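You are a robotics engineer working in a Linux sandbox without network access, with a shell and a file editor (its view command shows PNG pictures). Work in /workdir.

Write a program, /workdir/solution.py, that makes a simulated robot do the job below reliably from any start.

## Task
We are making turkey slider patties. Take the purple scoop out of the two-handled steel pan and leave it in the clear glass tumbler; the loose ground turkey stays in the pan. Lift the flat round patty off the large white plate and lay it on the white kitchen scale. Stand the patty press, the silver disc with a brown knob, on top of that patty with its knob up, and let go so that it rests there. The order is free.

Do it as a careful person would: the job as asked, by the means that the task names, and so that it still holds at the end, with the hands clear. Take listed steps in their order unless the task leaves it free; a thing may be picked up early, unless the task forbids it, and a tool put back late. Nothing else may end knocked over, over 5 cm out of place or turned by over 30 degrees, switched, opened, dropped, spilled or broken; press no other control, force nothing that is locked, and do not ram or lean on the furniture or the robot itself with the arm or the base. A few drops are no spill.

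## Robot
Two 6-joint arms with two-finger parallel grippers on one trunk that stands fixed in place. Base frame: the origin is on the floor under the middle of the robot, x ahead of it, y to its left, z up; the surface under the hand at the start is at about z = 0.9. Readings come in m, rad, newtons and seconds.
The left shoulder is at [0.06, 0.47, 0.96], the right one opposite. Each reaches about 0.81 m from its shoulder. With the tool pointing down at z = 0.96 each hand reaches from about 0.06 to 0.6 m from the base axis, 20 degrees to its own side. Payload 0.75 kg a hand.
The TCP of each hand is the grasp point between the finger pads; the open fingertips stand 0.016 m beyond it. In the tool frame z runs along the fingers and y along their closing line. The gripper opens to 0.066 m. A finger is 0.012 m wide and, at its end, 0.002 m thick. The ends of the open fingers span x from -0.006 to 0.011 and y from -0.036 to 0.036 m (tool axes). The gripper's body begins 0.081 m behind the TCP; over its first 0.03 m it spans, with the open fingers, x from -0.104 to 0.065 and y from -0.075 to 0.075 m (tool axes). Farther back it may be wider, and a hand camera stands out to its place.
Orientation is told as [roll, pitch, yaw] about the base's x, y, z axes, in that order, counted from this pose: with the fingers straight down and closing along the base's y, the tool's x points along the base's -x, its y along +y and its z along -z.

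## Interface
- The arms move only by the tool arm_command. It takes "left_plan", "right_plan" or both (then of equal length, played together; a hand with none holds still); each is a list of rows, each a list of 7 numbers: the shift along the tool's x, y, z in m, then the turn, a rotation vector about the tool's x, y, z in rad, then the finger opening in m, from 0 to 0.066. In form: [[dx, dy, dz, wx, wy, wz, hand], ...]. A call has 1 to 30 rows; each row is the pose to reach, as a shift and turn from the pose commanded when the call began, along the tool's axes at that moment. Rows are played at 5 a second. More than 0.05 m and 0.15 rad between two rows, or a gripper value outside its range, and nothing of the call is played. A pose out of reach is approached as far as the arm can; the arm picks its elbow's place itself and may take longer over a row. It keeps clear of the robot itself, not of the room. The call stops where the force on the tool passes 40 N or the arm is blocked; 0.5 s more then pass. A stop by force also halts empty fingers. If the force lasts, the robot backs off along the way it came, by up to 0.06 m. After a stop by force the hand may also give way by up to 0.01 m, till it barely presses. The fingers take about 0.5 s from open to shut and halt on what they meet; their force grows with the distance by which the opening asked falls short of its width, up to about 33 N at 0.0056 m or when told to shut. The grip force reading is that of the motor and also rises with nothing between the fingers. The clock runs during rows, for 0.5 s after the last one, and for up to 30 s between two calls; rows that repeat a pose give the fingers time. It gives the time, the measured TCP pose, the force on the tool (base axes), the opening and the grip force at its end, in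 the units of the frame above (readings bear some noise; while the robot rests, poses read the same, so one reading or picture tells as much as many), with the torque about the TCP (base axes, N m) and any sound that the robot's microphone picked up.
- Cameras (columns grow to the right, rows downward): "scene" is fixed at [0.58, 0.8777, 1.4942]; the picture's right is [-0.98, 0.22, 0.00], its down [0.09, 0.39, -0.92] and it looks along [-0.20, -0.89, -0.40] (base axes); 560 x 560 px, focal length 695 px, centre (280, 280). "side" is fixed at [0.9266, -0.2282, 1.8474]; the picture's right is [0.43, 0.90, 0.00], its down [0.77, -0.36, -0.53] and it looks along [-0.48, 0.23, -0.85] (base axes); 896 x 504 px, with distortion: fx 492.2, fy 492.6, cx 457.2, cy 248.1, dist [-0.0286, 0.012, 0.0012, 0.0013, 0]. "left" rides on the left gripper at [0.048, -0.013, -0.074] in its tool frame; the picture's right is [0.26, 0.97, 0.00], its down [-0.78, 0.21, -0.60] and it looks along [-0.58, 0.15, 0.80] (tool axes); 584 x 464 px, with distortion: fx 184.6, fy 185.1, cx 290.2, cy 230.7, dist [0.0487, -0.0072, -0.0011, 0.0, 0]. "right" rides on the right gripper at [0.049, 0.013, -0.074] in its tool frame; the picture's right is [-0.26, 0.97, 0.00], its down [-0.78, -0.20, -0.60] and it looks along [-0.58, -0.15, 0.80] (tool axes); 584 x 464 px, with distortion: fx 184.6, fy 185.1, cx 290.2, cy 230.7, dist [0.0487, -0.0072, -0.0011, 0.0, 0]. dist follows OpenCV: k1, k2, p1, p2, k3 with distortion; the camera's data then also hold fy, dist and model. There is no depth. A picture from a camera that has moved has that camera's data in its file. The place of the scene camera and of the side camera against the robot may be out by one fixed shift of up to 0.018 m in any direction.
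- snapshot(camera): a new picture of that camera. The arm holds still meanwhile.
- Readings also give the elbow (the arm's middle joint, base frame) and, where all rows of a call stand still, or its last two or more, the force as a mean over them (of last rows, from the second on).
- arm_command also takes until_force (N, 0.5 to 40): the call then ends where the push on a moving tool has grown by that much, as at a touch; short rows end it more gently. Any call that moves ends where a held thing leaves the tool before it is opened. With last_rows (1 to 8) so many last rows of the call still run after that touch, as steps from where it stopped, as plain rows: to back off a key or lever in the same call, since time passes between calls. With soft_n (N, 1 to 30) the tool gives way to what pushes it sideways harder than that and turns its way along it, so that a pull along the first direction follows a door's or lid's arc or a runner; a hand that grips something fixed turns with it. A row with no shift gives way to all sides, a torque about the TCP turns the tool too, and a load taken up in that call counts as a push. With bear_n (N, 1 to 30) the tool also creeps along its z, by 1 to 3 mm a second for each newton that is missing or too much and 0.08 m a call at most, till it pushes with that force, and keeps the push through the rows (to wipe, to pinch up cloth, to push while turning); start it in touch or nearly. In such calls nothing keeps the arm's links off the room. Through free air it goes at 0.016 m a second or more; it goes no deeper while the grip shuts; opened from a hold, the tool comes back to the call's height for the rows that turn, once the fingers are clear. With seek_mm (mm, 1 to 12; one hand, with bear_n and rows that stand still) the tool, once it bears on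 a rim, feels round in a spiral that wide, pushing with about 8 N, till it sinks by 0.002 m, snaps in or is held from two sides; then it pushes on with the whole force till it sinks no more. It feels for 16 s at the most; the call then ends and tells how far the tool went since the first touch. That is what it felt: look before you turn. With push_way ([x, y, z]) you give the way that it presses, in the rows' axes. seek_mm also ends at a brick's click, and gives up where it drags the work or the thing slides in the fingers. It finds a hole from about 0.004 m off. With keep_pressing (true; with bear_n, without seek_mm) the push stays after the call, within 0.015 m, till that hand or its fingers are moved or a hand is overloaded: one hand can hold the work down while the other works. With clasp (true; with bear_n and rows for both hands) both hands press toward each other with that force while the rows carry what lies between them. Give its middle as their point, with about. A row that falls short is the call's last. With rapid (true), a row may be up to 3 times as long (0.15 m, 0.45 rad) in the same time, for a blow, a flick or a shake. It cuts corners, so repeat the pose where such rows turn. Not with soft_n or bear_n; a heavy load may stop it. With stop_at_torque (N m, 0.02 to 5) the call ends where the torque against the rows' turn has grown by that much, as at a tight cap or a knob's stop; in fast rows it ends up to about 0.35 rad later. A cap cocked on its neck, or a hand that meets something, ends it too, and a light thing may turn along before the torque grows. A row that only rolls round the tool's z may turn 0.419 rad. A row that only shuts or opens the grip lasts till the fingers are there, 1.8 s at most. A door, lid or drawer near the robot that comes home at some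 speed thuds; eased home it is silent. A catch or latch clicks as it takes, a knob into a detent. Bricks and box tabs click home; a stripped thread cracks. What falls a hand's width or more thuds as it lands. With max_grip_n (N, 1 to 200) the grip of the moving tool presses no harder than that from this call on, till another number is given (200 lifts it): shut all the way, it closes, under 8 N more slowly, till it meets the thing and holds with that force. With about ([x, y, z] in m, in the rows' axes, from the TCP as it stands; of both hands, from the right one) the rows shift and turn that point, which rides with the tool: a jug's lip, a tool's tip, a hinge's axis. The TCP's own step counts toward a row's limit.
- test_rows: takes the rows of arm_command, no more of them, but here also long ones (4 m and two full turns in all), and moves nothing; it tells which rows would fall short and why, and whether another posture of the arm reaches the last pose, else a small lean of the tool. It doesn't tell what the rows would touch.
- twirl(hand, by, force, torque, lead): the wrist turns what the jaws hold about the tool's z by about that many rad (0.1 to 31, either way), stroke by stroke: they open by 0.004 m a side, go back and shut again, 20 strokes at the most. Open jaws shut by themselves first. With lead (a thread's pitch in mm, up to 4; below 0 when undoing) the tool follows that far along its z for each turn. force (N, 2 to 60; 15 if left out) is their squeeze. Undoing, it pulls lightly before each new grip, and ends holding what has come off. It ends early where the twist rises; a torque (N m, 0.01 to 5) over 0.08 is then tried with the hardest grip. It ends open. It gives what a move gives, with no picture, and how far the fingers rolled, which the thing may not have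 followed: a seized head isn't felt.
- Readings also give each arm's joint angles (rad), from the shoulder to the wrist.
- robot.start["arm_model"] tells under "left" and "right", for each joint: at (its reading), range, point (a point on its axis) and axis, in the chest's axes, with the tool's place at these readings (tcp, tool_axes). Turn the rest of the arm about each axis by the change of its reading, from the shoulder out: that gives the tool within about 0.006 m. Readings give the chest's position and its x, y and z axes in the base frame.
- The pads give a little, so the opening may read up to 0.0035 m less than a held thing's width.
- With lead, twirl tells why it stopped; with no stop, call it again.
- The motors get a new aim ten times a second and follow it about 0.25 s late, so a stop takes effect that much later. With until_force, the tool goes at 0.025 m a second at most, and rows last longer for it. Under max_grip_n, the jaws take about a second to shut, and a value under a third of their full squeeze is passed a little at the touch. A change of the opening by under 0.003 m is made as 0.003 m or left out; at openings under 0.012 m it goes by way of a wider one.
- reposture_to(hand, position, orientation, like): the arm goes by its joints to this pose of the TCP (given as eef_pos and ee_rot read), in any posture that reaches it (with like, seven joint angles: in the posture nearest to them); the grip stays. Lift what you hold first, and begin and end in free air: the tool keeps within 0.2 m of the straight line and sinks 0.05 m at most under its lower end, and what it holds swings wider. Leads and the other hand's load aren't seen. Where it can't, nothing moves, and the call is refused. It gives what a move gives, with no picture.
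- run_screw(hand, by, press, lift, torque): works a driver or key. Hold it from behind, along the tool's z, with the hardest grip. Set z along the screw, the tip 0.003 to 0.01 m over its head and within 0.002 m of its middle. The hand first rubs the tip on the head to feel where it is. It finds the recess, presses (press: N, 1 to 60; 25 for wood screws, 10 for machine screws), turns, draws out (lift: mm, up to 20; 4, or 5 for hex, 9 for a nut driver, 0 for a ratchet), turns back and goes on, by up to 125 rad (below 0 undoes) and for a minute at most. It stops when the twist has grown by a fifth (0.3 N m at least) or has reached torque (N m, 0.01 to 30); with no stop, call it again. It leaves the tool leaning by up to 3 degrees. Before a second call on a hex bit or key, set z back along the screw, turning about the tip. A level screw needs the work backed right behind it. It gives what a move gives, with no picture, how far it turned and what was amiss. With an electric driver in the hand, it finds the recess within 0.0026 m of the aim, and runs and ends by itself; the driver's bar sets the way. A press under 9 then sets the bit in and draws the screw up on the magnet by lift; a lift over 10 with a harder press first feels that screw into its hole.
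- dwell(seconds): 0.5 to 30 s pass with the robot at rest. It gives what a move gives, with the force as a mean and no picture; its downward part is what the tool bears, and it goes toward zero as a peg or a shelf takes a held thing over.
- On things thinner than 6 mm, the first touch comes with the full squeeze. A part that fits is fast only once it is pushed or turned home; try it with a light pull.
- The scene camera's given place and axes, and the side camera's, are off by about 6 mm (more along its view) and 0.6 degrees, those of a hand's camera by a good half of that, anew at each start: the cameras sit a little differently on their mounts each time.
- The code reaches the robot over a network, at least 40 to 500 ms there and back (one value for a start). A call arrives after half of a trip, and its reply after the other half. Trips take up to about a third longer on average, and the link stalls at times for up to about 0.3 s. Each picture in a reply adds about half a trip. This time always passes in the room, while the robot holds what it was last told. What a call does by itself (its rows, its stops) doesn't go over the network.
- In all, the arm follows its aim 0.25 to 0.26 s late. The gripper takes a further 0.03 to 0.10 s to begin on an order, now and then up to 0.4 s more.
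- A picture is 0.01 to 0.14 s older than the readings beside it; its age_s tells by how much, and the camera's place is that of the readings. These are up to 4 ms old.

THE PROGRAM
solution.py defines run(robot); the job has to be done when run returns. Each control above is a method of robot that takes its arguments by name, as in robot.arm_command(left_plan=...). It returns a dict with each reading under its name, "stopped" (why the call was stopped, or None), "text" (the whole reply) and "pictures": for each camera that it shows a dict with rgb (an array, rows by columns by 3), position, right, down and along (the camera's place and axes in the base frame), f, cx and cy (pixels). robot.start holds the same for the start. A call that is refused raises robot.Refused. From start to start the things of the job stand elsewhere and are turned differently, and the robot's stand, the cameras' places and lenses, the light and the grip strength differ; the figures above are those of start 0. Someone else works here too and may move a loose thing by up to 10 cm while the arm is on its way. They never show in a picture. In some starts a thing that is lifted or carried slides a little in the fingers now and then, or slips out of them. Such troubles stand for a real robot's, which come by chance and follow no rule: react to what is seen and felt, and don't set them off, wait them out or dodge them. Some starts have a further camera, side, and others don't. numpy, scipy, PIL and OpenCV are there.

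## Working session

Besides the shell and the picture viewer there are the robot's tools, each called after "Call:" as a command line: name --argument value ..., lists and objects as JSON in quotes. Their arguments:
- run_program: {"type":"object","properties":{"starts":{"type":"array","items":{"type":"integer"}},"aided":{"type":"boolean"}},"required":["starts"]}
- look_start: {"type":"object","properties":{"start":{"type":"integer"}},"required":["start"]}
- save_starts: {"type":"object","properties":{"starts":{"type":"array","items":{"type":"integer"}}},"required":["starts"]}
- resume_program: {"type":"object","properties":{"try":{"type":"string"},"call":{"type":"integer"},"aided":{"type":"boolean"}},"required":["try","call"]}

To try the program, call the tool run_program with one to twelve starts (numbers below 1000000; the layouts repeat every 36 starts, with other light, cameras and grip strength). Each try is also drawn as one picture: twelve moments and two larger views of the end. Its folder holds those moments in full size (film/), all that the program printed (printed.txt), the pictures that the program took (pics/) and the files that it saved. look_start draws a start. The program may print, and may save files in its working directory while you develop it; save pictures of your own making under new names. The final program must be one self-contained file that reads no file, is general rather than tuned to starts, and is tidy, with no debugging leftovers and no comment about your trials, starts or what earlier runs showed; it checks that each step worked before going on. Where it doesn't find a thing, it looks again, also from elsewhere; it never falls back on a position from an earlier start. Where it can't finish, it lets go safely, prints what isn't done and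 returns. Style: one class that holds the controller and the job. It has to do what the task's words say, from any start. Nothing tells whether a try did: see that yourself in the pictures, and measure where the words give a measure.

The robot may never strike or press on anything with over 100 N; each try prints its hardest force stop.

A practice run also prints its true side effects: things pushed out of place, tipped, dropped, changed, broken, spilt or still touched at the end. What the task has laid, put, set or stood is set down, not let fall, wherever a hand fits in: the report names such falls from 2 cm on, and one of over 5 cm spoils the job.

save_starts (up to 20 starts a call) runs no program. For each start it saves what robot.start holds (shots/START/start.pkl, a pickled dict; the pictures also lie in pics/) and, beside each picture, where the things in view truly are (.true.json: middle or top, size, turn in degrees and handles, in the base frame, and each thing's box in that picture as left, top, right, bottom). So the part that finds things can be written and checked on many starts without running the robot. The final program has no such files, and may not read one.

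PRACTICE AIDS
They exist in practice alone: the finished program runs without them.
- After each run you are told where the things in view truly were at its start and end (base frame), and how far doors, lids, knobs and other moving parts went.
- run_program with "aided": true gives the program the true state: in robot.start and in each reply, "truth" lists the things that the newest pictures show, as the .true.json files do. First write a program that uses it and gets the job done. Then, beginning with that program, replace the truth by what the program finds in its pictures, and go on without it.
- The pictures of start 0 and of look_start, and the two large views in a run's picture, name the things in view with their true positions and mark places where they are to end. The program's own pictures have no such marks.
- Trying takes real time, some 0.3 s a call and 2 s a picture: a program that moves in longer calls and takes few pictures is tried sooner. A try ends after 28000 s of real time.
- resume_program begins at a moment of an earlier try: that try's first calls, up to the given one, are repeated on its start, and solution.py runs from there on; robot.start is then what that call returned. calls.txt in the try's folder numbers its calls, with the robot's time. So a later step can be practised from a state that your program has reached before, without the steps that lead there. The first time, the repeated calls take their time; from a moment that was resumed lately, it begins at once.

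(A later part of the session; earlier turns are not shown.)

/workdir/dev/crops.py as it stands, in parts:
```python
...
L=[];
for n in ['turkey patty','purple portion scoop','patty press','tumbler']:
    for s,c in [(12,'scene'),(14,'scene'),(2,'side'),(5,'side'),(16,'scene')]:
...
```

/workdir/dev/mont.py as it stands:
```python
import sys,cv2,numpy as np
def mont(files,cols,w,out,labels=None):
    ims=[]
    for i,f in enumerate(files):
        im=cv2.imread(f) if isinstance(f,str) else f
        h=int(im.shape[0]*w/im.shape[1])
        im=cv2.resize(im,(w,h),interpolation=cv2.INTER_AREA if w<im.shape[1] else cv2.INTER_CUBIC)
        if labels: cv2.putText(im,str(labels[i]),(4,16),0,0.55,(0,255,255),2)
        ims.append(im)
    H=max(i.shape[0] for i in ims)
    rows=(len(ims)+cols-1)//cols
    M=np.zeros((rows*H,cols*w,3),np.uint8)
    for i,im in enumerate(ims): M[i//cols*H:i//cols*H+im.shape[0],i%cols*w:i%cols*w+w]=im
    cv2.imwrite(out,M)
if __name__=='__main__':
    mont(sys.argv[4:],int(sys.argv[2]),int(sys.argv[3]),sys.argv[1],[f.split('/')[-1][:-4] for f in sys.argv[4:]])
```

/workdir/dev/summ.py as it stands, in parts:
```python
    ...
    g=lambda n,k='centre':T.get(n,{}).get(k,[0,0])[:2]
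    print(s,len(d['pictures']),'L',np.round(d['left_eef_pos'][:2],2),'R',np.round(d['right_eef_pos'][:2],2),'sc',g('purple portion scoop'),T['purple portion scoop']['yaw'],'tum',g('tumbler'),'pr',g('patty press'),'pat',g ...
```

View /tmp/a.png

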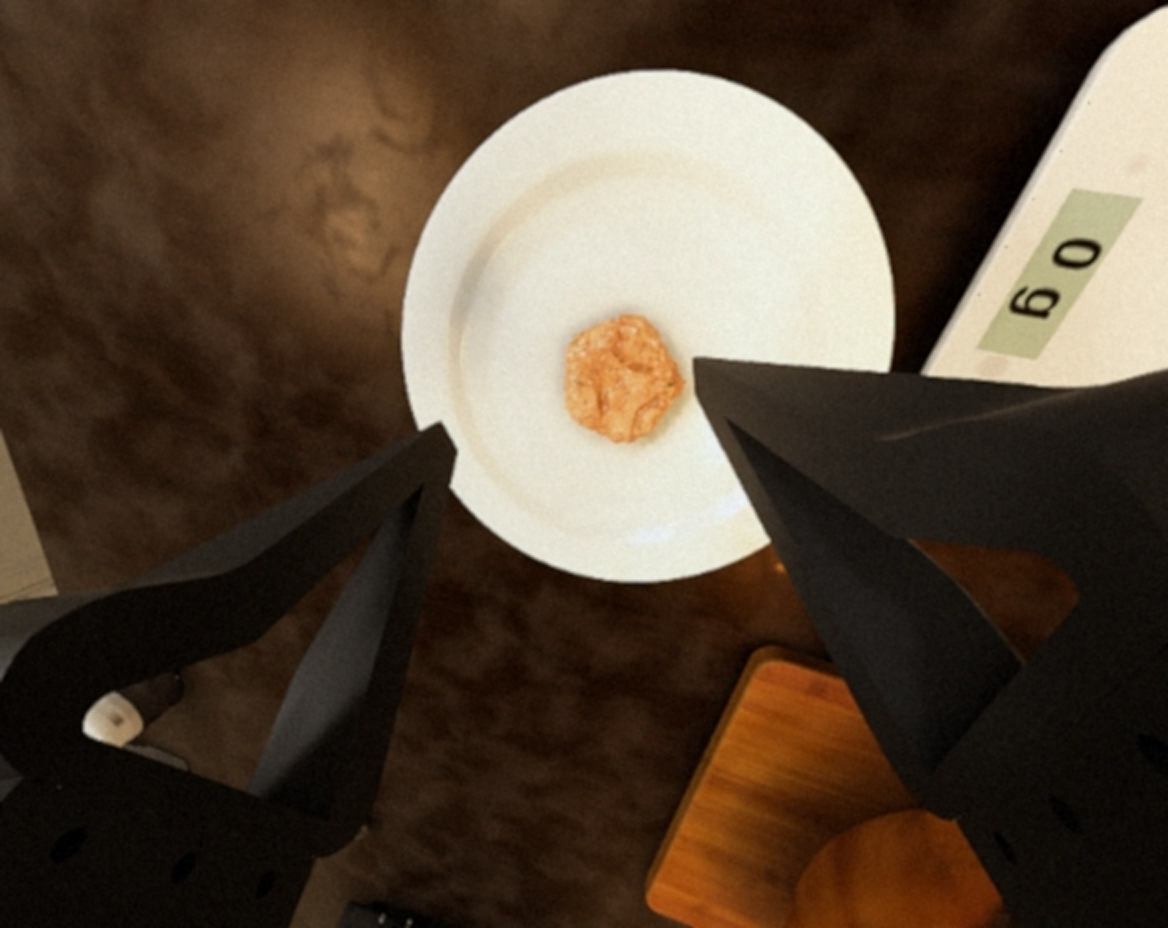

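```bash
cd /workdir; cat > dev/lib.py <<'E'
import numpy as np, cv2, pickle, os, json
from scipy.spatial.transform import Rotation as Rot
R0=np.diag([-1.,1,-1])
SH={'left':np.array([0.06,0.47,0.96]),'right':np.array([0.06,-0.47,0.96])}
def rot_of(rpy): return Rot.from_euler('xyz',rpy).as_matrix()@R0
def rpy_of(R): return Rot.from_matrix(R@R0.T).as_euler('xyz')
def rv(v): return Rot.from_rotvec(v).as_matrix()
def lg(R): return Rot.from_matrix(R).as_rotvec()
def unit(v): v=np.asarray(v,float); return v/np.linalg.norm(v)
def tool(heading,tilt=0.,spin=0.):
    return rv([0,0,heading])@rv([0,-tilt,0])@R0@rv([0,0,spin])
def head(hand,p): return np.arctan2(p[1]-SH[hand][1],p[0]-SH[hand][0])
class Cam:
    def __init__(s,d):
        s.rgb=d.get('rgb'); s.p=np.array(d['position'],float)
        M=np.array([d['right'],d['down'],d['along']],float).T
        u,_,v=np.linalg.svd(M); s.R=u@v
        s.K=np.array([[d['f'],0,d['cx']],[0,d.get('fy',d['f']),d['cy']],[0,0,1.]])
        s.dist=np.array(d.get('dist',np.zeros(5)),float)
    def proj(s,P,R=None,p=None):
        R=s.R if R is None else R; p=s.p if p is None else p
        return s.projc((np.asarray(P,float)-p)@R)
    def projc(s,c):
        x=c[...,0]/c[...,2]; y=c[...,1]/c[...,2]; r=x*x+y*y
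        k1,k2,p1,p2,k3=s.dist; g=1+r*(k1+r*(k2+r*k3))
        return np.stack([s.K[0,0]*(x*g+2*p1*x*y+p2*(r+2*x*x))+s.K[0,2],s.K[1,1]*(y*g+p1*(r+2*y*y)+2*p2*x*y)+s.K[1,2]],-1)
    def rayc(s,uv):
        uv=np.asarray(uv,float); n=cv2.undistortPointsIter(uv.reshape(-1,1,2),s.K,s.dist,None,None,(3,30,1e-9)).reshape(uv.shape)
        return np.concatenate([n,np.ones(n.shape[:-1]+(1,))],-1)
    def ray(s,uv): return s.rayc(uv)@s.R.T
    def onz(s,uv,z):
        d=s.ray(uv); return s.p+d*((z-s.p[2])/d[...,2])[...,None]
class Bot:
    def __init__(s,robot):
        s.r=robot; s.last=robot.start; s.log=[]; s.n=0
        s.cmd={h:s.pose(h) for h in SH}; s.gap={h:0.066 for h in SH}
        s.truth={}; s.note(robot.start)
    def note(s,r):
        for t in r.get('truth',[]): s.truth[t['name']]=t
    def pose(s,h): return np.array(s.last[h+'_eef_pos']),rot_of(s.last[h+'_ee_rot'])
    def take(s,r):
        s.last=r; s.note(r)
        if r['stopped']: print('STOPPED',r['stopped'])
        return r
    def show(s,h,tag=''):
        p,R=s.pose(h); cp,cR=s.cmd[h]
        print(f"{tag:10s} t={s.last['time_s']} p={p} lag={np.round((p-cp)*1000,1)} rlag={np.round(np.degrees(lg(R@cR.T)),1)} F={s.last[h+'_force']} gap={s.last[h+'_finger_gap']} gf={s.last[h+'_grip_force']} q={s.last[h+'_joint angles']}")
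    def repo(s,h,p,R):
        s.take(s.r.reposture_to(hand=h,position=list(map(float,p)),orientation=list(map(float,rpy_of(R))),like=s.last[h+'_joint angles'])); s.cmd[h]=(np.array(p,float),R)
    def move(s,h,p,R=None,gap=None,step=0.04,hold=0,**kw):
        cp,cR=s.cmd[h]; R=cR if R is None else R; p=np.array(p,float)
        if gap is not None: s.gap[h]=gap
        d=cR.T@(p-cp); w=lg(cR.T@R)
        n=max(1,int(np.ceil(max(np.linalg.norm(d)/step,np.linalg.norm(w)/0.13))))
        if n+hold>30:
            s.move(h,(p+cp)/2,cR@rv(w/2),step=step,**kw); return s.move(h,p,R,step=step,hold=hold,**kw)
        rows=[[*map(float,d*i/n),*map(float,w*i/n),s.gap[h]] for i in range(1,n+1)]
        rows+=[rows[-1]]*hold
        r=s.take(s.r.arm_command(**{h+'_plan':rows},**kw)); s.cmd[h]=(p,R); return r
    def snap(s,c,tag=''):
        r=s.r.snapshot(camera=c); s.note(r); d=r['pictures'][c]
        rec=dict(cam=c,pic=d,tag=tag,read={k:v for k,v in s.last.items() if k not in('pictures','text','truth')},truth=dict(s.truth),cmd=dict(s.cmd))
        pickle.dump(rec,open(f'snap{s.n:03d}_{c}_{tag}.pkl','wb')); s.n+=1
        return Cam(d)
E
cat > solution.py <<'E'
import sys; sys.path.insert(0,'/workdir/dev')
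from lib import *
def run(robot):
    b=Bot(robot)
    for c in ('scene','side'): b.snap(c,'s')
    pat=np.array(b.truth['turkey patty']['centre']); sc=pat+[-0.08,0.268,0]
    pr=np.array(b.truth['patty press']['centre']); tu=np.array(b.truth['tumbler']['centre'])
    b.repo('left',[0.3,0.55,1.2],tool(0))
    h='right'
    b.repo(h,[pat[0]-0.1,pat[1],1.15],tool(0))
    def at(t,z,tilt=0,spin=0,back=0,tag=''):
        a=head(h,t); p=np.array([t[0]-back*np.cos(a),t[1]-back*np.sin(a),z])
        b.move(h,p,tool(a,tilt,spin),hold=2); b.show(h,tag); b.snap(h,tag)
    at(pat,1.15,tag='pat'); at(pat,1.05,tag='pat'); at(pat,0.98,tag='pat'); at(pat,0.98,spin=0.8,tag='pat'); at(pat,0.98,spin=-0.8,tag='pat'); at(pat,0.98,tilt=0.4,tag='pat'); at(pat,1.05,tilt=-0.4,tag='pat'); at(pat,1.05,tag='pat')
    at(sc,1.1,tag='sc'); at(sc,1.0,tag='sc'); at(sc,1.1,tilt=0.5,tag='sc'); at(sc,1.1,tilt=-0.4,back=0.15,tag='sc')
    s=np.array(b.truth['purple portion scoop']['centre'])
    at(s,1.17,tilt=0.63,back=0.14,tag='scoop'); at(s,1.11,tilt=0.63,back=0.09,tag='scoop'); at(s,1.15,tilt=0.3,back=0.2,tag='scoop')
    b.move(h,[0.3,-0.5,1.2],tool(0))
    h='left'
    at(pr,1.2,back=0.1,tag='pr');at(pr,1.1,tag='pr'); at(pr,1.03,tag='pr'); at(pr,1.1,tag='pr')
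    at(tu,1.2,back=0.15,tag='tu'); at(tu,1.1,back=0.15,tag='tu'); at(tu,1.15,back=0.05,tag='tu'); at(tu,1.08,back=0.05,tag='tu');at(tu,1.1,tilt=0.5,back=0.05,tag='tu'); at(tu,1.1,tilt=0.5,back=-0.03,tag='tu')
    at(sc,1.1,tilt=0.6,back=0.05,tag='sc'); at(sc,1.0,tilt=0.6,tag='sc');at(sc,1.1,tilt=0.6,back=0.05,tag='sc')
E
```

```text
(no output)
```

Call:
run_program --starts '[0,5,7]' --aided true

```text
start 0: the program ran to its end; ended at 88 s after 61 calls; force stops 0; side effects: none; picture: runs/004_start0/film.png
truly, at the start (base frame, m): purple portion scoop middle [0.654, -0.123, 0.984], turned 45.0 degrees; tumbler middle [0.469, 0.105, 0.946], turned -35.0 degrees; turkey patty middle [0.45, -0.38, 0.915]; kitchen scale pan top [0.37, -0.112, 0.918], turned 0.0 degrees; patty press middle [0.305, 0.119, 0.937], turned -180.0 degrees; kitchen scale middle [0.37, -0.13, 0.909], turned 0.0 degrees; kitchen scale tare button middle [0.425, -0.216, 0.919], slid to -0.0 (shut 0.0, open 0.002); white patty plate middle [0.45, -0.38, 0.912], turned -90.0 degrees
truly, at the end (base frame, m): purple portion scoop middle [0.654, -0.123, 0.984], turned 45.0 degrees; tumbler middle [0.469, 0.105, 0.946], turned -35.0 degrees; turkey patty middle [0.45, -0.38, 0.915]; kitchen scale pan top [0.37, -0.112, 0.918], turned 0.0 degrees; patty press middle [0.305, 0.119, 0.937], turned -180.0 degrees; kitchen scale middle [0.37, -0.13, 0.909], turned 0.0 degrees; kitchen scale tare button middle [0.425, -0.216, 0.919], slid to -0.0 (shut 0.0, open 0.002); white patty plate middle [0.45, -0.38, 0.912], turned -90.0 degrees; ground turkey scrap middle [0.665, 0.006, 0.935]; ground turkey lump middle [0.669, -0.04, 0.934]; ground turkey scrap middle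 [0.694, 0.013, 0.923]; ground turkey lump middle [0.714, -0.069, 0.941]; ground turkey lump middle [0.711, -0.009, 0.927]; ground turkey lump middle [0.736, -0.044, 0.94]; ground turkey lump middle [0.741, -0.098, 0.942]; steel mixing pan middle [0.751, -0.05, 0.969], turned -90.0 degrees
truly, parts that move: kitchen scale tare button slides from 0 (shut) to 2 (open) mm: -0 at the start, -0 to -0 on the way, -0 at the end
066 gf=0.0 q=[0.529, 0.469, 0.0, 0.88, 0.0, 1.19, -0.002]
scoop      t=49.8 p=[ 0.4883 -0.2212  1.1227] lag=[  7.    2.7 -27.3] rlag=[-1.6  2.7 -0.1] F=[1.7, 0.7, -7.4] gap=0.066 gf=0.0 q=[0.527, 0.368, 0.0, 0.871, 0.0, 1.658, -0.002]
pr         t=56.3 p=[0.2498 0.2012 1.1943] lag=[ 2.   0.2 -5.7] rlag=[0.6 0.1 0.3] F=[-7.3, 12.4, -15.8] gap=0.066 gf=0.0 q=[0.958, 0.012, 0.0, 1.094, -0.003, 2.047, 0.0]
pr         t=59.1 p=[0.3032 0.1242 1.094 ] lag=[-1.8  5.2 -6. ] rlag=[1.  0.4 0.1] F=[-10.1, 12.1, -6.5] gap=0.066 gf=0.1 q=[0.96, 0.251, 0.0, 1.124, -0.005, 1.785, -0.002]
pr         t=61.5 p=[0.3077 0.1198 1.0255] lag=[ 2.7  0.8 -4.5] rlag=[0.9 0.2 0.1] F=[3.3, -6.0, 7.5] gap=0.066 gf=0.1 q=[0.958, 0.25, 0.0, 1.356, -0.005, 1.552, -0.003]
pr         t=63.8 p=[0.3071 0.1194 1.0909] lag=[ 2.1  0.4 -9.1] rlag=[0.7 0.2 0.1] F=[-10.9, 16.0, -11.0] gap=0.066 gf=0.1 q=[0.958, 0.267, 0.0, 1.112, -0.005, 1.775, -0.003]
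tu         t=66.7 p=[0.3561 0.2055 1.1961] lag=[-1.   0.6 -3.9] rlag=[0.3 0.4 0. ] F=[-17.1, 13.8, -20.0] gap=0.066 gf=0.2 q=[0.73, 0.325, 0.0, 0.641, 0.002, 2.185, 0.002]
tu         t=69.2 p=[0.3588 0.2017 1.0862] lag=[  1.7  -3.2 -13.8] rlag=[ 1.5  1.7 -0. ] F=[15.5, -12.7, 10.3] gap=0.066 gf=0.0 q=[0.731, 0.182, 0.0, 1.251, 0.0, 1.749, 0.002]
tu         t=71.6 p=[0.4161 0.1507 1.1254] lag=[-15.6  12.4 -24.6] rlag=[ 0.8  0.9 -0.1] F=[5.9, -7.5, 6.6] gap=0.066 gf=0.0 q=[0.731, 0.674, 0.0, 0.305, 0.0, 2.185, 0.0]
tu         t=74.1 p=[0.413  0.1537 1.0423] lag=[-18.7  15.4 -37.7] rlag=[ 2.2  2.4 -0. ] F=[1.4, -1.1, -5.4] gap=0.066 gf=0.1 q=[0.73, 0.468, 0.0, 0.967, 0.0, 1.765, 0.0]
tu         t=76.9 p=[0.4157 0.1522 1.0686] lag=[-16.   13.9 -31.4] rlag=[ 1.4  1.9 -0. ] F=[13.4, -11.9, 6.0] gap=0.066 gf=0.0 q=[0.728, 0.098, 0.0, 1.491, 0.005, 1.096, -0.003]
tu         t=79.2 p=[0.4731 0.1022 1.0779] lag=[-18.3  17.2 -22.1] rlag=[ 0.4  0.6 -0.1] F=[-11.8, 11.0, -5.7] gap=0.066 gf=0.0 q=[0.726, 0.361, 0.0, 1.093, 0.003, 1.203, -0.005]
sc         t=82.4 p=[ 0.3275 -0.0507  1.079 ] lag=[-19.   17.2 -21. ] rlag=[0.8 0.4 0.1] F=[-9.1, 19.9, -8.6] gap=0.066 gf=0.0 q=[1.1, 0.422, 0.0, 1.026, -0.014, 1.108, 0.024]
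sc         t=85.0 p=[ 0.3519 -0.0922  0.9754] lag=[-18.1  19.8 -24.6] rlag=[1.  0.5 0.1] F=[-11.4, 19.5, -2.2] gap=0.066 gf=0.0 q=[1.094, 0.634, 0.0, 1.019, -0.01, 0.913, 0.017]
sc         t=87.5 p=[ 0.3307 -0.0547  1.0522] lag=[-15.8  13.2 -47.8] rlag=[2.5 1.3 0.1] F=[1.5, 0.1, -7.1] gap=0.066 gf=0.1 q=[1.098, 0.461, 0.0, 1.042, -0.01, 1.089, 0.019]

start 5: the program ran to its end; ended at 78 s after 61 calls; force stops 0; side effects: none; picture: runs/004_start5/film.png
truly, at the start (base frame, m): purple portion scoop middle [0.654, -0.023, 0.984], turned 45.0 degrees; tumbler middle [0.495, 0.22, 0.946], turned -24.0 degrees; turkey patty middle [0.45, -0.28, 0.915]; kitchen scale pan top [0.37, -0.012, 0.918], turned 0.0 degrees; patty press middle [0.332, 0.236, 0.937], turned 160.0 degrees; kitchen scale middle [0.37, -0.03, 0.909], turned 0.0 degrees; kitchen scale tare button middle [0.425, -0.116, 0.919], slid to -0.0 (shut 0.0, open 0.002); white patty plate middle [0.45, -0.28, 0.912], turned -90.0 degrees
truly, at the end (base frame, m): purple portion scoop middle [0.654, -0.023, 0.984], turned 45.0 degrees; tumbler middle [0.495, 0.22, 0.946], turned -24.0 degrees; turkey patty middle [0.45, -0.28, 0.915]; kitchen scale pan top [0.37, -0.012, 0.918], turned 0.0 degrees; patty press middle [0.32, 0.313, 0.938], turned 160.0 degrees; kitchen scale middle [0.37, -0.03, 0.909], turned 0.0 degrees; kitchen scale tare button middle [0.425, -0.116, 0.919], slid to -0.0 (shut 0.0, open 0.002); ground turkey lump middle [0.669, 0.06, 0.934]; ground turkey scrap middle [0.665, 0.106, 0.935]; white patty plate middle [0.45, -0.28, 0.912], turned -90.0 degrees; ground turkey scrap middle [0.694, 0.113, 0.923]; ground turkey lump middle [0.714, 0.031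, 0.941]; ground turkey lump middle [0.711, 0.091, 0.927]; ground turkey lump middle [0.736, 0.056, 0.94]; ground turkey lump middle [0.741, 0.002, 0.942]; steel mixing pan middle [0.751, 0.05, 0.969], turned -90.0 degrees
truly, parts that move: kitchen scale tare button slides from 0 (shut) to 2 (open) mm: -0 at the start, -0 to -0 on the way, -0 at the end
] F=[-23.3, -11.8, -8.6] gap=0.0661 gf=0.1 q=[0.513, 0.51, 0.0, 0.857, -0.002, 1.175, -0.003]
scoop      t=43.9 p=[ 0.501  -0.224   1.1127] lag=[  6.8 -80.7 -37.3] rlag=[-1.3  2.4 -7.5] F=[9.6, 6.2, -0.6] gap=0.0661 gf=0.1 q=[0.506, 0.391, 0.0, 0.869, 0.005, 1.628, -0.007]
pr         t=49.9 p=[0.2555 0.3021 1.1981] lag=[-0.7  0.9 -1.9] rlag=[0.4 0.5 0. ] F=[-6.2, 5.7, -8.1] gap=0.0661 gf=0.1 q=[0.709, -0.225, 0.0, 1.34, 0.0, 2.04, -0.002]
pr         t=52.3 p=[0.3286 0.2378 1.099 ] lag=[-3.4  1.8 -1. ] rlag=[ 0.4  0.4 -0.1] F=[-2.0, 1.6, 2.3] gap=0.0661 gf=0.1 q=[0.714, 0.0, 0.0, 1.442, 0.0, 1.71, 0.0]
pr         t=54.3 p=[0.3296 0.2366 1.0294] lag=[-2.4  0.6 -0.6] rlag=[ 0.2  0.2 -0.1] F=[1.6, 0.4, 6.2] gap=0.0661 gf=0.1 q=[0.714, 0.0, 0.0, 1.674, 0.0, 1.475, 0.0]
pr         t=56.3 p=[0.3299 0.2362 1.0952] lag=[-2.1  0.2 -4.8] rlag=[ 0.4  0.5 -0.1] F=[-11.1, 8.9, -9.8] gap=0.0661 gf=0.2 q=[0.714, 0.005, 0.0, 1.447, 0.0, 1.7, 0.0]
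tu         t=58.7 p=[0.3649 0.2946 1.1956] lag=[-0.  -0.1 -4.4] rlag=[ 0.3  0.6 -0. ] F=[-13.4, 7.2, -15.5] gap=0.0661 gf=0.1 q=[0.522, 0.105, 0.0, 0.969, 0.0, 2.08, 0.0]
tu         t=60.9 p=[0.368  0.2937 1.0894] lag=[  3.1  -1.  -10.6] rlag=[ 1.1  1.9 -0. ] F=[13.4, -7.3, 7.8] gap=0.0661 gf=0.0 q=[0.52, 0.016, 0.0, 1.456, 0.0, 1.71, -0.003]
tu         t=63.1 p=[0.453  0.2449 1.147 ] lag=[ 1.4 -0.  -3. ] rlag=[ 0.4  0.7 -0.1] F=[-16.2, 9.3, -12.3] gap=0.0661 gf=0.1 q=[0.52, 0.508, 0.0, 0.525, 0.0, 2.122, -0.003]
tu         t=65.2 p=[0.4548 0.2437 1.0642] lag=[  3.2  -1.2 -15.8] rlag=[ 1.3  2.3 -0.1] F=[20.4, -11.3, 8.4] gap=0.0661 gf=0.1 q=[0.52, 0.389, 0.0, 1.019, 0.0, 1.782, -0.003]
tu         t=67.6 p=[0.4546 0.2434 1.0841] lag=[  3.   -1.5 -15.9] rlag=[ 1.2  2.  -0.1] F=[13.6, -8.1, 6.3] gap=0.0661 gf=0.1 q=[0.522, 0.024, 0.0, 1.532, 0.0, 1.127, -0.003]
tu         t=69.8 p=[0.5206 0.2056 1.0929] lag=[-0.4  0.5 -7.1] rlag=[ 0.5  0.8 -0.1] F=[-15.2, 10.3, -9.4] gap=0.0661 gf=0.0 q=[0.52, 0.283, 0.0, 1.161, 0.0, 1.216, -0.003]
sc         t=72.8 p=[0.3418 0.031  1.0843] lag=[ -1.2   0.9 -15.7] rlag=[1.8 1.3 0. ] F=[-2.4, 7.2, -4.9] gap=0.0661 gf=0.0 q=[1.0, 0.19, 0.0, 1.346, 0.0, 1.044, 0.002]
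sc         t=75.0 p=[ 0.3678 -0.01    0.994 ] lag=[-2.2  2.  -6. ] rlag=[0.7 0.5 0.1] F=[-2.5, 2.4, 3.4] gap=0.0661 gf=0.0 q=[1.0, 0.375, 0.0, 1.386, 0.0, 0.798, 0.002]
sc         t=77.2 p=[0.3445 0.0282 1.0758] lag=[  1.5  -1.9 -24.2] rlag=[2.3 1.6 0.1] F=[-1.0, -0.9, -8.0] gap=0.0661 gf=0.1 q=[0.998, 0.211, 0.0, 1.344, 0.0, 1.037, 0.002]

start 7: the program ran to its end; ended at 88 s after 61 calls; force stops 0; side effects: none; picture: runs/004_start7/film.png
truly, at the start (base frame, m): purple portion scoop middle [0.654, -0.123, 0.984], turned 45.0 degrees; tumbler middle [0.481, 0.115, 0.946], turned -5.0 degrees; turkey patty middle [0.45, -0.38, 0.915]; kitchen scale pan top [0.37, -0.112, 0.918], turned 0.0 degrees; patty press middle [0.351, 0.178, 0.937], turned -16.0 degrees
truly, at the end (base frame, m): purple portion scoop middle [0.654, -0.123, 0.984], turned 45.0 degrees; tumbler middle [0.481, 0.115, 0.946], turned -5.0 degrees; turkey patty middle [0.45, -0.38, 0.915]; kitchen scale pan top [0.37, -0.112, 0.918], turned 0.0 degrees; patty press middle [0.351, 0.178, 0.937], turned -16.0 degrees; kitchen scale middle [0.37, -0.13, 0.909], turned 0.0 degrees; kitchen scale tare button middle [0.425, -0.216, 0.919], slid to -0.0 (shut 0.0, open 0.002); white patty plate middle [0.45, -0.38, 0.912], turned -90.0 degrees; ground turkey scrap middle [0.665, 0.006, 0.935]; ground turkey lump middle [0.669, -0.04, 0.934]; ground turkey lump middle [0.714, -0.069, 0.941]; ground turkey lump middle [0.711, -0.009, 0.927]; ground turkey lump middle [0.736, -0.044, 0.94]; ground turkey lump middle [0.741, -0.098, 0.942]; steel mixing pan middle [0.751, -0.05, 0.969], turned -90.0 degrees; ground turkey lump middle [0.755, -0.012, 0.934]
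truly, parts that move: kitchen scale tare button slides from 0 (shut) to 2 (open) mm: -0 at the start, -0 to -0 on the way, -0 at the end
gf=0.0 q=[0.529, 0.485, 0.0, 0.855, -0.002, 1.196, -0.002]
scoop      t=50.7 p=[ 0.4863 -0.2179  1.1277] lag=[  5.    6.  -22.3] rlag=[-1.6  2.5 -0. ] F=[0.3, -0.6, -9.0] gap=0.066 gf=0.0 q=[0.534, 0.372, 0.0, 0.848, -0.002, 1.674, 0.003]
pr         t=57.0 p=[0.2801 0.2499 1.1927] lag=[-0.3  1.1 -7.3] rlag=[0.4 0.4 0.1] F=[-7.9, 9.6, -14.4] gap=0.066 gf=0.1 q=[0.785, -0.056, 0.0, 1.18, 0.0, 2.028, -0.002]
pr         t=59.8 p=[0.3493 0.1806 1.0948] lag=[-1.7  2.6 -5.2] rlag=[0.9 0.8 0. ] F=[-12.2, 11.9, -7.2] gap=0.066 gf=0.1 q=[0.785, 0.199, 0.0, 1.196, 0.0, 1.768, -0.003]
pr         t=62.1 p=[0.3503 0.1778 1.0192] lag=[ -0.7  -0.2 -10.8] rlag=[1.1 1.1 0. ] F=[8.1, -8.2, 5.5] gap=0.066 gf=0.0 q=[0.789, 0.201, 0.0, 1.447, 0.0, 1.52, 0.0]
pr         t=64.4 p=[0.3496 0.1786 1.0947] lag=[-1.4  0.6 -5.3] rlag=[0.5 0.5 0. ] F=[-12.4, 12.0, -11.5] gap=0.066 gf=0.0 q=[0.789, 0.201, 0.0, 1.196, 0.0, 1.759, 0.0]
tu         t=67.0 p=[0.3644 0.2097 1.1952] lag=[-1.9 -2.  -4.8] rlag=[ 0.5  0.3 -0.1] F=[-17.1, 12.9, -19.9] gap=0.066 gf=0.0 q=[0.709, 0.344, 0.0, 0.616, -0.003, 2.194, 0.003]
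tu         t=69.7 p=[0.3699 0.2082 1.0866] lag=[  3.6  -3.5 -13.4] rlag=[1.6 1.5 0. ] F=[14.4, -13.0, 9.1] gap=0.066 gf=0.1 q=[0.703, 0.195, 0.0, 1.23, -0.003, 1.756, 0.002]
tu         t=71.9 p=[0.4237 0.1634 1.1316] lag=[-19.1  16.2 -18.4] rlag=[0.5 0.4 0. ] F=[-8.8, 7.8, -6.3] gap=0.066 gf=0.0 q=[0.702, 0.672, 0.0, 0.281, -0.002, 2.201, -0.002]
tu         t=74.2 p=[0.4247 0.1631 1.0456] lag=[-18.1  15.9 -34.4] rlag=[1.8 2.  0. ] F=[20.0, -18.3, 9.0] gap=0.066 gf=0.1 q=[0.7, 0.471, 0.0, 0.948, -0.002, 1.768, -0.002]
tu         t=77.0 p=[0.4246 0.1639 1.0685] lag=[-18.2  16.7 -31.5] rlag=[1.6 1.7 0.1] F=[13.3, -12.8, 5.3] gap=0.066 gf=0.1 q=[0.698, 0.096, 0.0, 1.494, -0.002, 1.094, 0.0]
tu         t=79.3 p=[0.4838 0.1158 1.0799] lag=[-20.1  20.1 -20.1] rlag=[0.6 0.5 0.1] F=[-16.3, 13.0, -9.8] gap=0.066 gf=0.1 q=[0.696, 0.361, 0.0, 1.087, 0.0, 1.208, -0.005]
sc         t=82.4 p=[ 0.3288 -0.0461  1.0771] lag=[-17.7  21.8 -22.9] rlag=[1.2 0.6 0.1] F=[-9.1, 18.6, -6.6] gap=0.066 gf=0.0 q=[1.094, 0.414, 0.0, 1.044, -0.009, 1.108, 0.016]
sc         t=84.9 p=[ 0.3524 -0.0915  0.9775] lag=[-17.6  20.5 -22.5] rlag=[1.4 0.6 0.1] F=[-10.1, 20.2, -2.2] gap=0.066 gf=0.1 q=[1.093, 0.634, 0.0, 1.007, -0.009, 0.929, 0.014]
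sc         t=87.4 p=[ 0.3283 -0.0546  1.0594] lag=[-18.2  13.3 -40.6] rlag=[ 2.1  0.9 -0. ] F=[12.9, -20.2, 4.1] gap=0.066 gf=0.0 q=[1.101, 0.45, 0.0, 1.038, -0.014, 1.093, 0.021]
```

```bash
cd /workdir; head -16 runs/004_start0/printed.txt | cut -c1-190; head -16 runs/004_start5/printed.txt | cut -c1-190;  python3 -c "
import sys,glob,pickle; sys.path.insert(0,'dev')
from mont import *
F=sorted(glob.glob('runs/004_start0/snap*.pkl'))[2:]
I=[pickle.load(open(f,'rb'))['pic']['rgb'][...,::-1].copy() for f in F]
mont(I[:16],4,480,'/tmp/a.png',[f.split('/')[-1] for f in F])
mont(I[16:],4,480,'/tmp/b.png',[f.split('/')[-1] for f in F[16:]])
"
```

```text
pat        t=6.3 p=[ 0.4486 -0.3778  1.1441] lag=[-1.4  2.2 -5.9] rlag=[-0.3  0.6  0. ] F=[-19.0, -3.4, -14.3] gap=0.066 gf=0.0 q=[0.234, 0.206, 0.0, 1.016, -0.002, 1.932, 0.005]
pat        t=8.9 p=[ 0.4547 -0.3762  1.0343] lag=[  4.7   3.8 -15.7] rlag=[-0.7  2.4  0.1] F=[20.1, 5.2, 6.2] gap=0.066 gf=0.1 q=[0.236, 0.188, 0.0, 1.417, -0.002, 1.581, 0.005]
pat        t=11.3 p=[ 0.4518 -0.3791  0.9728] lag=[ 1.8  0.9 -7.2] rlag=[-0.3  1.   0. ] F=[7.1, 2.1, 4.1] gap=0.066 gf=0.1 q=[0.229, 0.187, 0.0, 1.623, -0.002, 1.349, 0.002]
pat        t=14.7 p=[ 0.4504 -0.3799  0.9715] lag=[ 0.4  0.1 -8.5] rlag=[-0.3  1.3  0.2] F=[4.7, 1.4, -0.8] gap=0.066 gf=0.0 q=[0.227, 0.187, 0.0, 1.628, 0.0, 1.351, 0.794]
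pat        t=19.3 p=[ 0.45   -0.3801  0.9712] lag=[ 0.  -0.1 -8.8] rlag=[-0.3  1.3 -0.5] F=[3.6, 0.4, -0.7] gap=0.066 gf=0.1 q=[0.227, 0.187, 0.0, 1.63, 0.0, 1.351, -0.792]
pat        t=22.6 p=[ 0.4505 -0.3799  0.9659] lag=[  0.5   0.1 -14.1] rlag=[-0.5  2.1  0.1] F=[16.4, 2.4, 0.6] gap=0.066 gf=0.1 q=[0.225, -0.031, 0.0, 1.974, 0.002, 0.838, -0.005]
pat        t=26.0 p=[ 0.4488 -0.3802  1.0465] lag=[-1.2 -0.2 -3.5] rlag=[-0.2  0.7 -0.1] F=[-22.5, -4.2, -9.1] gap=0.066 gf=0.2 q=[0.227, 0.433, 0.0, 1.065, -0.002, 2.056, 0.0]
pat        t=28.8 p=[ 0.4521 -0.38    1.0346] lag=[  2.1   0.  -15.4] rlag=[-0.6  2.5 -0.1] F=[19.5, 4.5, 5.5] gap=0.066 gf=0.1 q=[0.225, 0.178, 0.0, 1.428, 0.0, 1.583, 0.0]
sc         t=32.3 p=[ 0.371  -0.1139  1.097 ] lag=[ 1.  -1.9 -3. ] rlag=[-0.4  0.4 -0.4] F=[-17.1, -20.3, -14.8] gap=0.066 gf=0.0 q=[0.853, 0.482, 0.0, 0.756, 0.0, 1.916, 0.003]
sc         t=34.9 p=[ 0.3709 -0.1121  0.9791] lag=[  0.9  -0.1 -20.9] rlag=[-1.9  1.7 -0.1] F=[16.4, 18.0, 3.5] gap=0.066 gf=0.1 q=[0.855, 0.45, 0.0, 1.204, 0.0, 1.532, 0.0]
sc         t=37.7 p=[ 0.3729 -0.108   1.0809] lag=[  2.9   4.  -19.1] rlag=[-1.9  1.8 -0.1] F=[10.6, 13.3, 5.2] gap=0.066 gf=0.1 q=[0.859, 0.106, 0.0, 1.436, 0.0, 1.147, 0.005]
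sc         t=41.1 p=[ 0.2716 -0.2254  1.0985] lag=[-0.2 -0.  -1.5] rlag=[-0.1 -0.1  0. ] F=[3.3, 1.7, 6.4] gap=0.066 gf=0.0 q=[0.859, 0.148, 0.0, 1.307, -0.002, 2.086, 0.0]
scoop      t=44.9 p=[ 0.5318 -0.1928  1.1619] lag=[-1.3  0.8 -8.1] rlag=[-0.9  1.4  0.1] F=[-18.5, -9.8, -12.1] gap=0.066 gf=0.2 q=[0.532, 0.323, 0.0, 0.902, -0.002, 1.314, 0.0]
scoop      t=47.2 p=[ 0.573  -0.1699  1.1022] lag=[-3.3 -1.5 -7.8] rlag=[-0.8  1.4  0.1] F=[-20.7, -12.0, -9.7] gap=0.066 gf=0.0 q=[0.529, 0.469, 0.0, 0.88, 0.0, 1.19, -0.002]
scoop      t=49.8 p=[ 0.4883 -0.2212  1.1227] lag=[  7.    2.7 -27.3] rlag=[-1.6  2.7 -0.1] F=[1.7, 0.7, -7.4] gap=0.066 gf=0.0 q=[0.527, 0.368, 0.0, 0.871, 0.0, 1.658, -0.002]
pr         t=56.3 p=[0.2498 0.2012 1.1943] lag=[ 2.   0.2 -5.7] rlag=[0.6 0.1 0.3] F=[-7.3, 12.4, -15.8] gap=0.066 gf=0.0 q=[0.958, 0.012, 0.0, 1.094, -0.003, 2.047, 0.0]
pat        t=5.7 p=[ 0.4485 -0.279   1.1446] lag=[-1.5  1.  -5.4] rlag=[-0.3  0.6 -0.1] F=[-21.7, -9.6, -17.7] gap=0.0661 gf=0.0 q=[0.457, 0.367, 0.0, 0.773, 0.0, 2.016, 0.005]
pat        t=7.9 p=[ 0.4513 -0.2774  1.0338] lag=[  1.3   2.6 -16.2] rlag=[-1.3  2.3 -0.1] F=[21.5, 10.4, 5.7] gap=0.0661 gf=0.1 q=[0.457, 0.3, 0.0, 1.257, 0.0, 1.632, 0.003]
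pat        t=9.9 p=[ 0.4474 -0.279   0.9693] lag=[ -2.6   1.  -10.7] rlag=[-0.8  1.6  0. ] F=[13.6, 5.6, 3.4] gap=0.0661 gf=0.0 q=[0.459, 0.297, 0.0, 1.478, 0.0, 1.4, 0.003]
pat        t=12.9 p=[ 0.4486 -0.2801  0.9686] lag=[ -1.4  -0.1 -11.4] rlag=[-0.5  1.6  0.5] F=[1.2, 1.0, -2.0] gap=0.0661 gf=0.1 q=[0.452, 0.295, 0.0, 1.482, 0.003, 1.393, 0.791]
pat        t=17.1 p=[ 0.4486 -0.2801  0.9692] lag=[ -1.4  -0.1 -10.8] rlag=[-0.5  1.4 -0.5] F=[-3.5, -1.7, -3.6] gap=0.0661 gf=0.0 q=[0.452, 0.295, 0.0, 1.48, 0.003, 1.395, -0.792]
pat        t=20.3 p=[ 0.4508 -0.281   0.9646] lag=[  0.8  -1.  -15.4] rlag=[-0.9  2.1 -0. ] F=[17.2, 5.9, 1.1] gap=0.0661 gf=0.0 q=[0.45, 0.075, 0.0, 1.845, 0.003, 0.862, -0.005]
pat        t=23.3 p=[ 0.4494 -0.2804  1.0445] lag=[-0.6 -0.4 -5.5] rlag=[-0.3  0.5 -0.2] F=[-25.0, -12.8, -10.9] gap=0.0661 gf=0.0 q=[0.452, 0.595, 0.0, 0.801, 0.002, 2.157, 0.002]
pat        t=25.7 p=[ 0.4531 -0.2788  1.0323] lag=[  3.1   1.2 -17.7] rlag=[-1.1  2.3 -0.2] F=[20.7, 9.2, 6.9] gap=0.0661 gf=0.0 q=[0.452, 0.302, 0.0, 1.258, 0.0, 1.627, 0.002]
sc         t=28.4 p=[ 0.3911 -0.0805  1.0803] lag=[ 21.1 -68.5 -19.7] rlag=[-0.6  0.6 -7.8] F=[-7.9, -9.7, -3.9] gap=0.0661 gf=0.0 q=[0.866, 0.782, 0.0, 0.271, 0.003, 2.105, 0.026]
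sc         t=30.8 p=[ 0.3886 -0.0818  0.962 ] lag=[ 18.6 -69.8 -38. ] rlag=[-2.2  1.9 -7.6] F=[19.7, 22.2, 3.9] gap=0.0661 gf=0.2 q=[0.867, 0.602, 0.0, 1.009, 0.002, 1.581, 0.023]
sc         t=33.1 p=[ 0.3918 -0.0769  1.065 ] lag=[ 21.8 -64.9 -35. ] rlag=[-2.1  1.5 -7.7] F=[14.9, 16.6, 6.9] gap=0.0661 gf=0.1 q=[0.876, 0.232, 0.0, 1.319, -0.017, 1.138, 0.035]
sc         t=36.2 p=[ 0.291  -0.1913  1.087 ] lag=[  5.1 -55.1 -13. ] rlag=[ 0.1 -0.3 -7.4] F=[0.9, 1.0, 4.0] gap=0.0661 gf=0.0 q=[0.874, 0.286, 0.0, 1.15, 0.01, 2.103, 0.031]
scoop      t=39.6 p=[ 0.545  -0.1969  1.149 ] lag=[  2.9 -89.7 -21. ] rlag=[-1.   1.2 -7.4] F=[-19.9, -10.5, -11.4] gap=0.0661 gf=0.0 q=[0.513, 0.347, 0.0, 0.915, -0.002, 1.279, -0.005]
scoop      t=41.6 p=[ 0.5873 -0.1728  1.0887] lag=[  5.2 -95.7 -21.3] rlag=[-1.   1.2 -7.4] F=[-23.3, -11.8, -8.6] gap=0.0661 gf=0.1 q=[0.513, 0.51, 0.0, 0.857, -0.002, 1.175, -0.003]
scoop      t=43.9 p=[ 0.501  -0.224   1.1127] lag=[  6.8 -80.7 -37.3] rlag=[-1.3  2.4 -7.5] F=[9.6, 6.2, -0.6] gap=0.0661 gf=0.1 q=[0.506, 0.391, 0.0, 0.869, 0.005, 1.628, -0.007]
pr         t=49.9 p=[0.2555 0.3021 1.1981] lag=[-0.7  0.9 -1.9] rlag=[0.4 0.5 0. ] F=[-6.2, 5.7, -8.1] gap=0.0661 gf=0.1 q=[0.709, -0.225, 0.0, 1.34, 0.0, 2.04, -0.002]
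```

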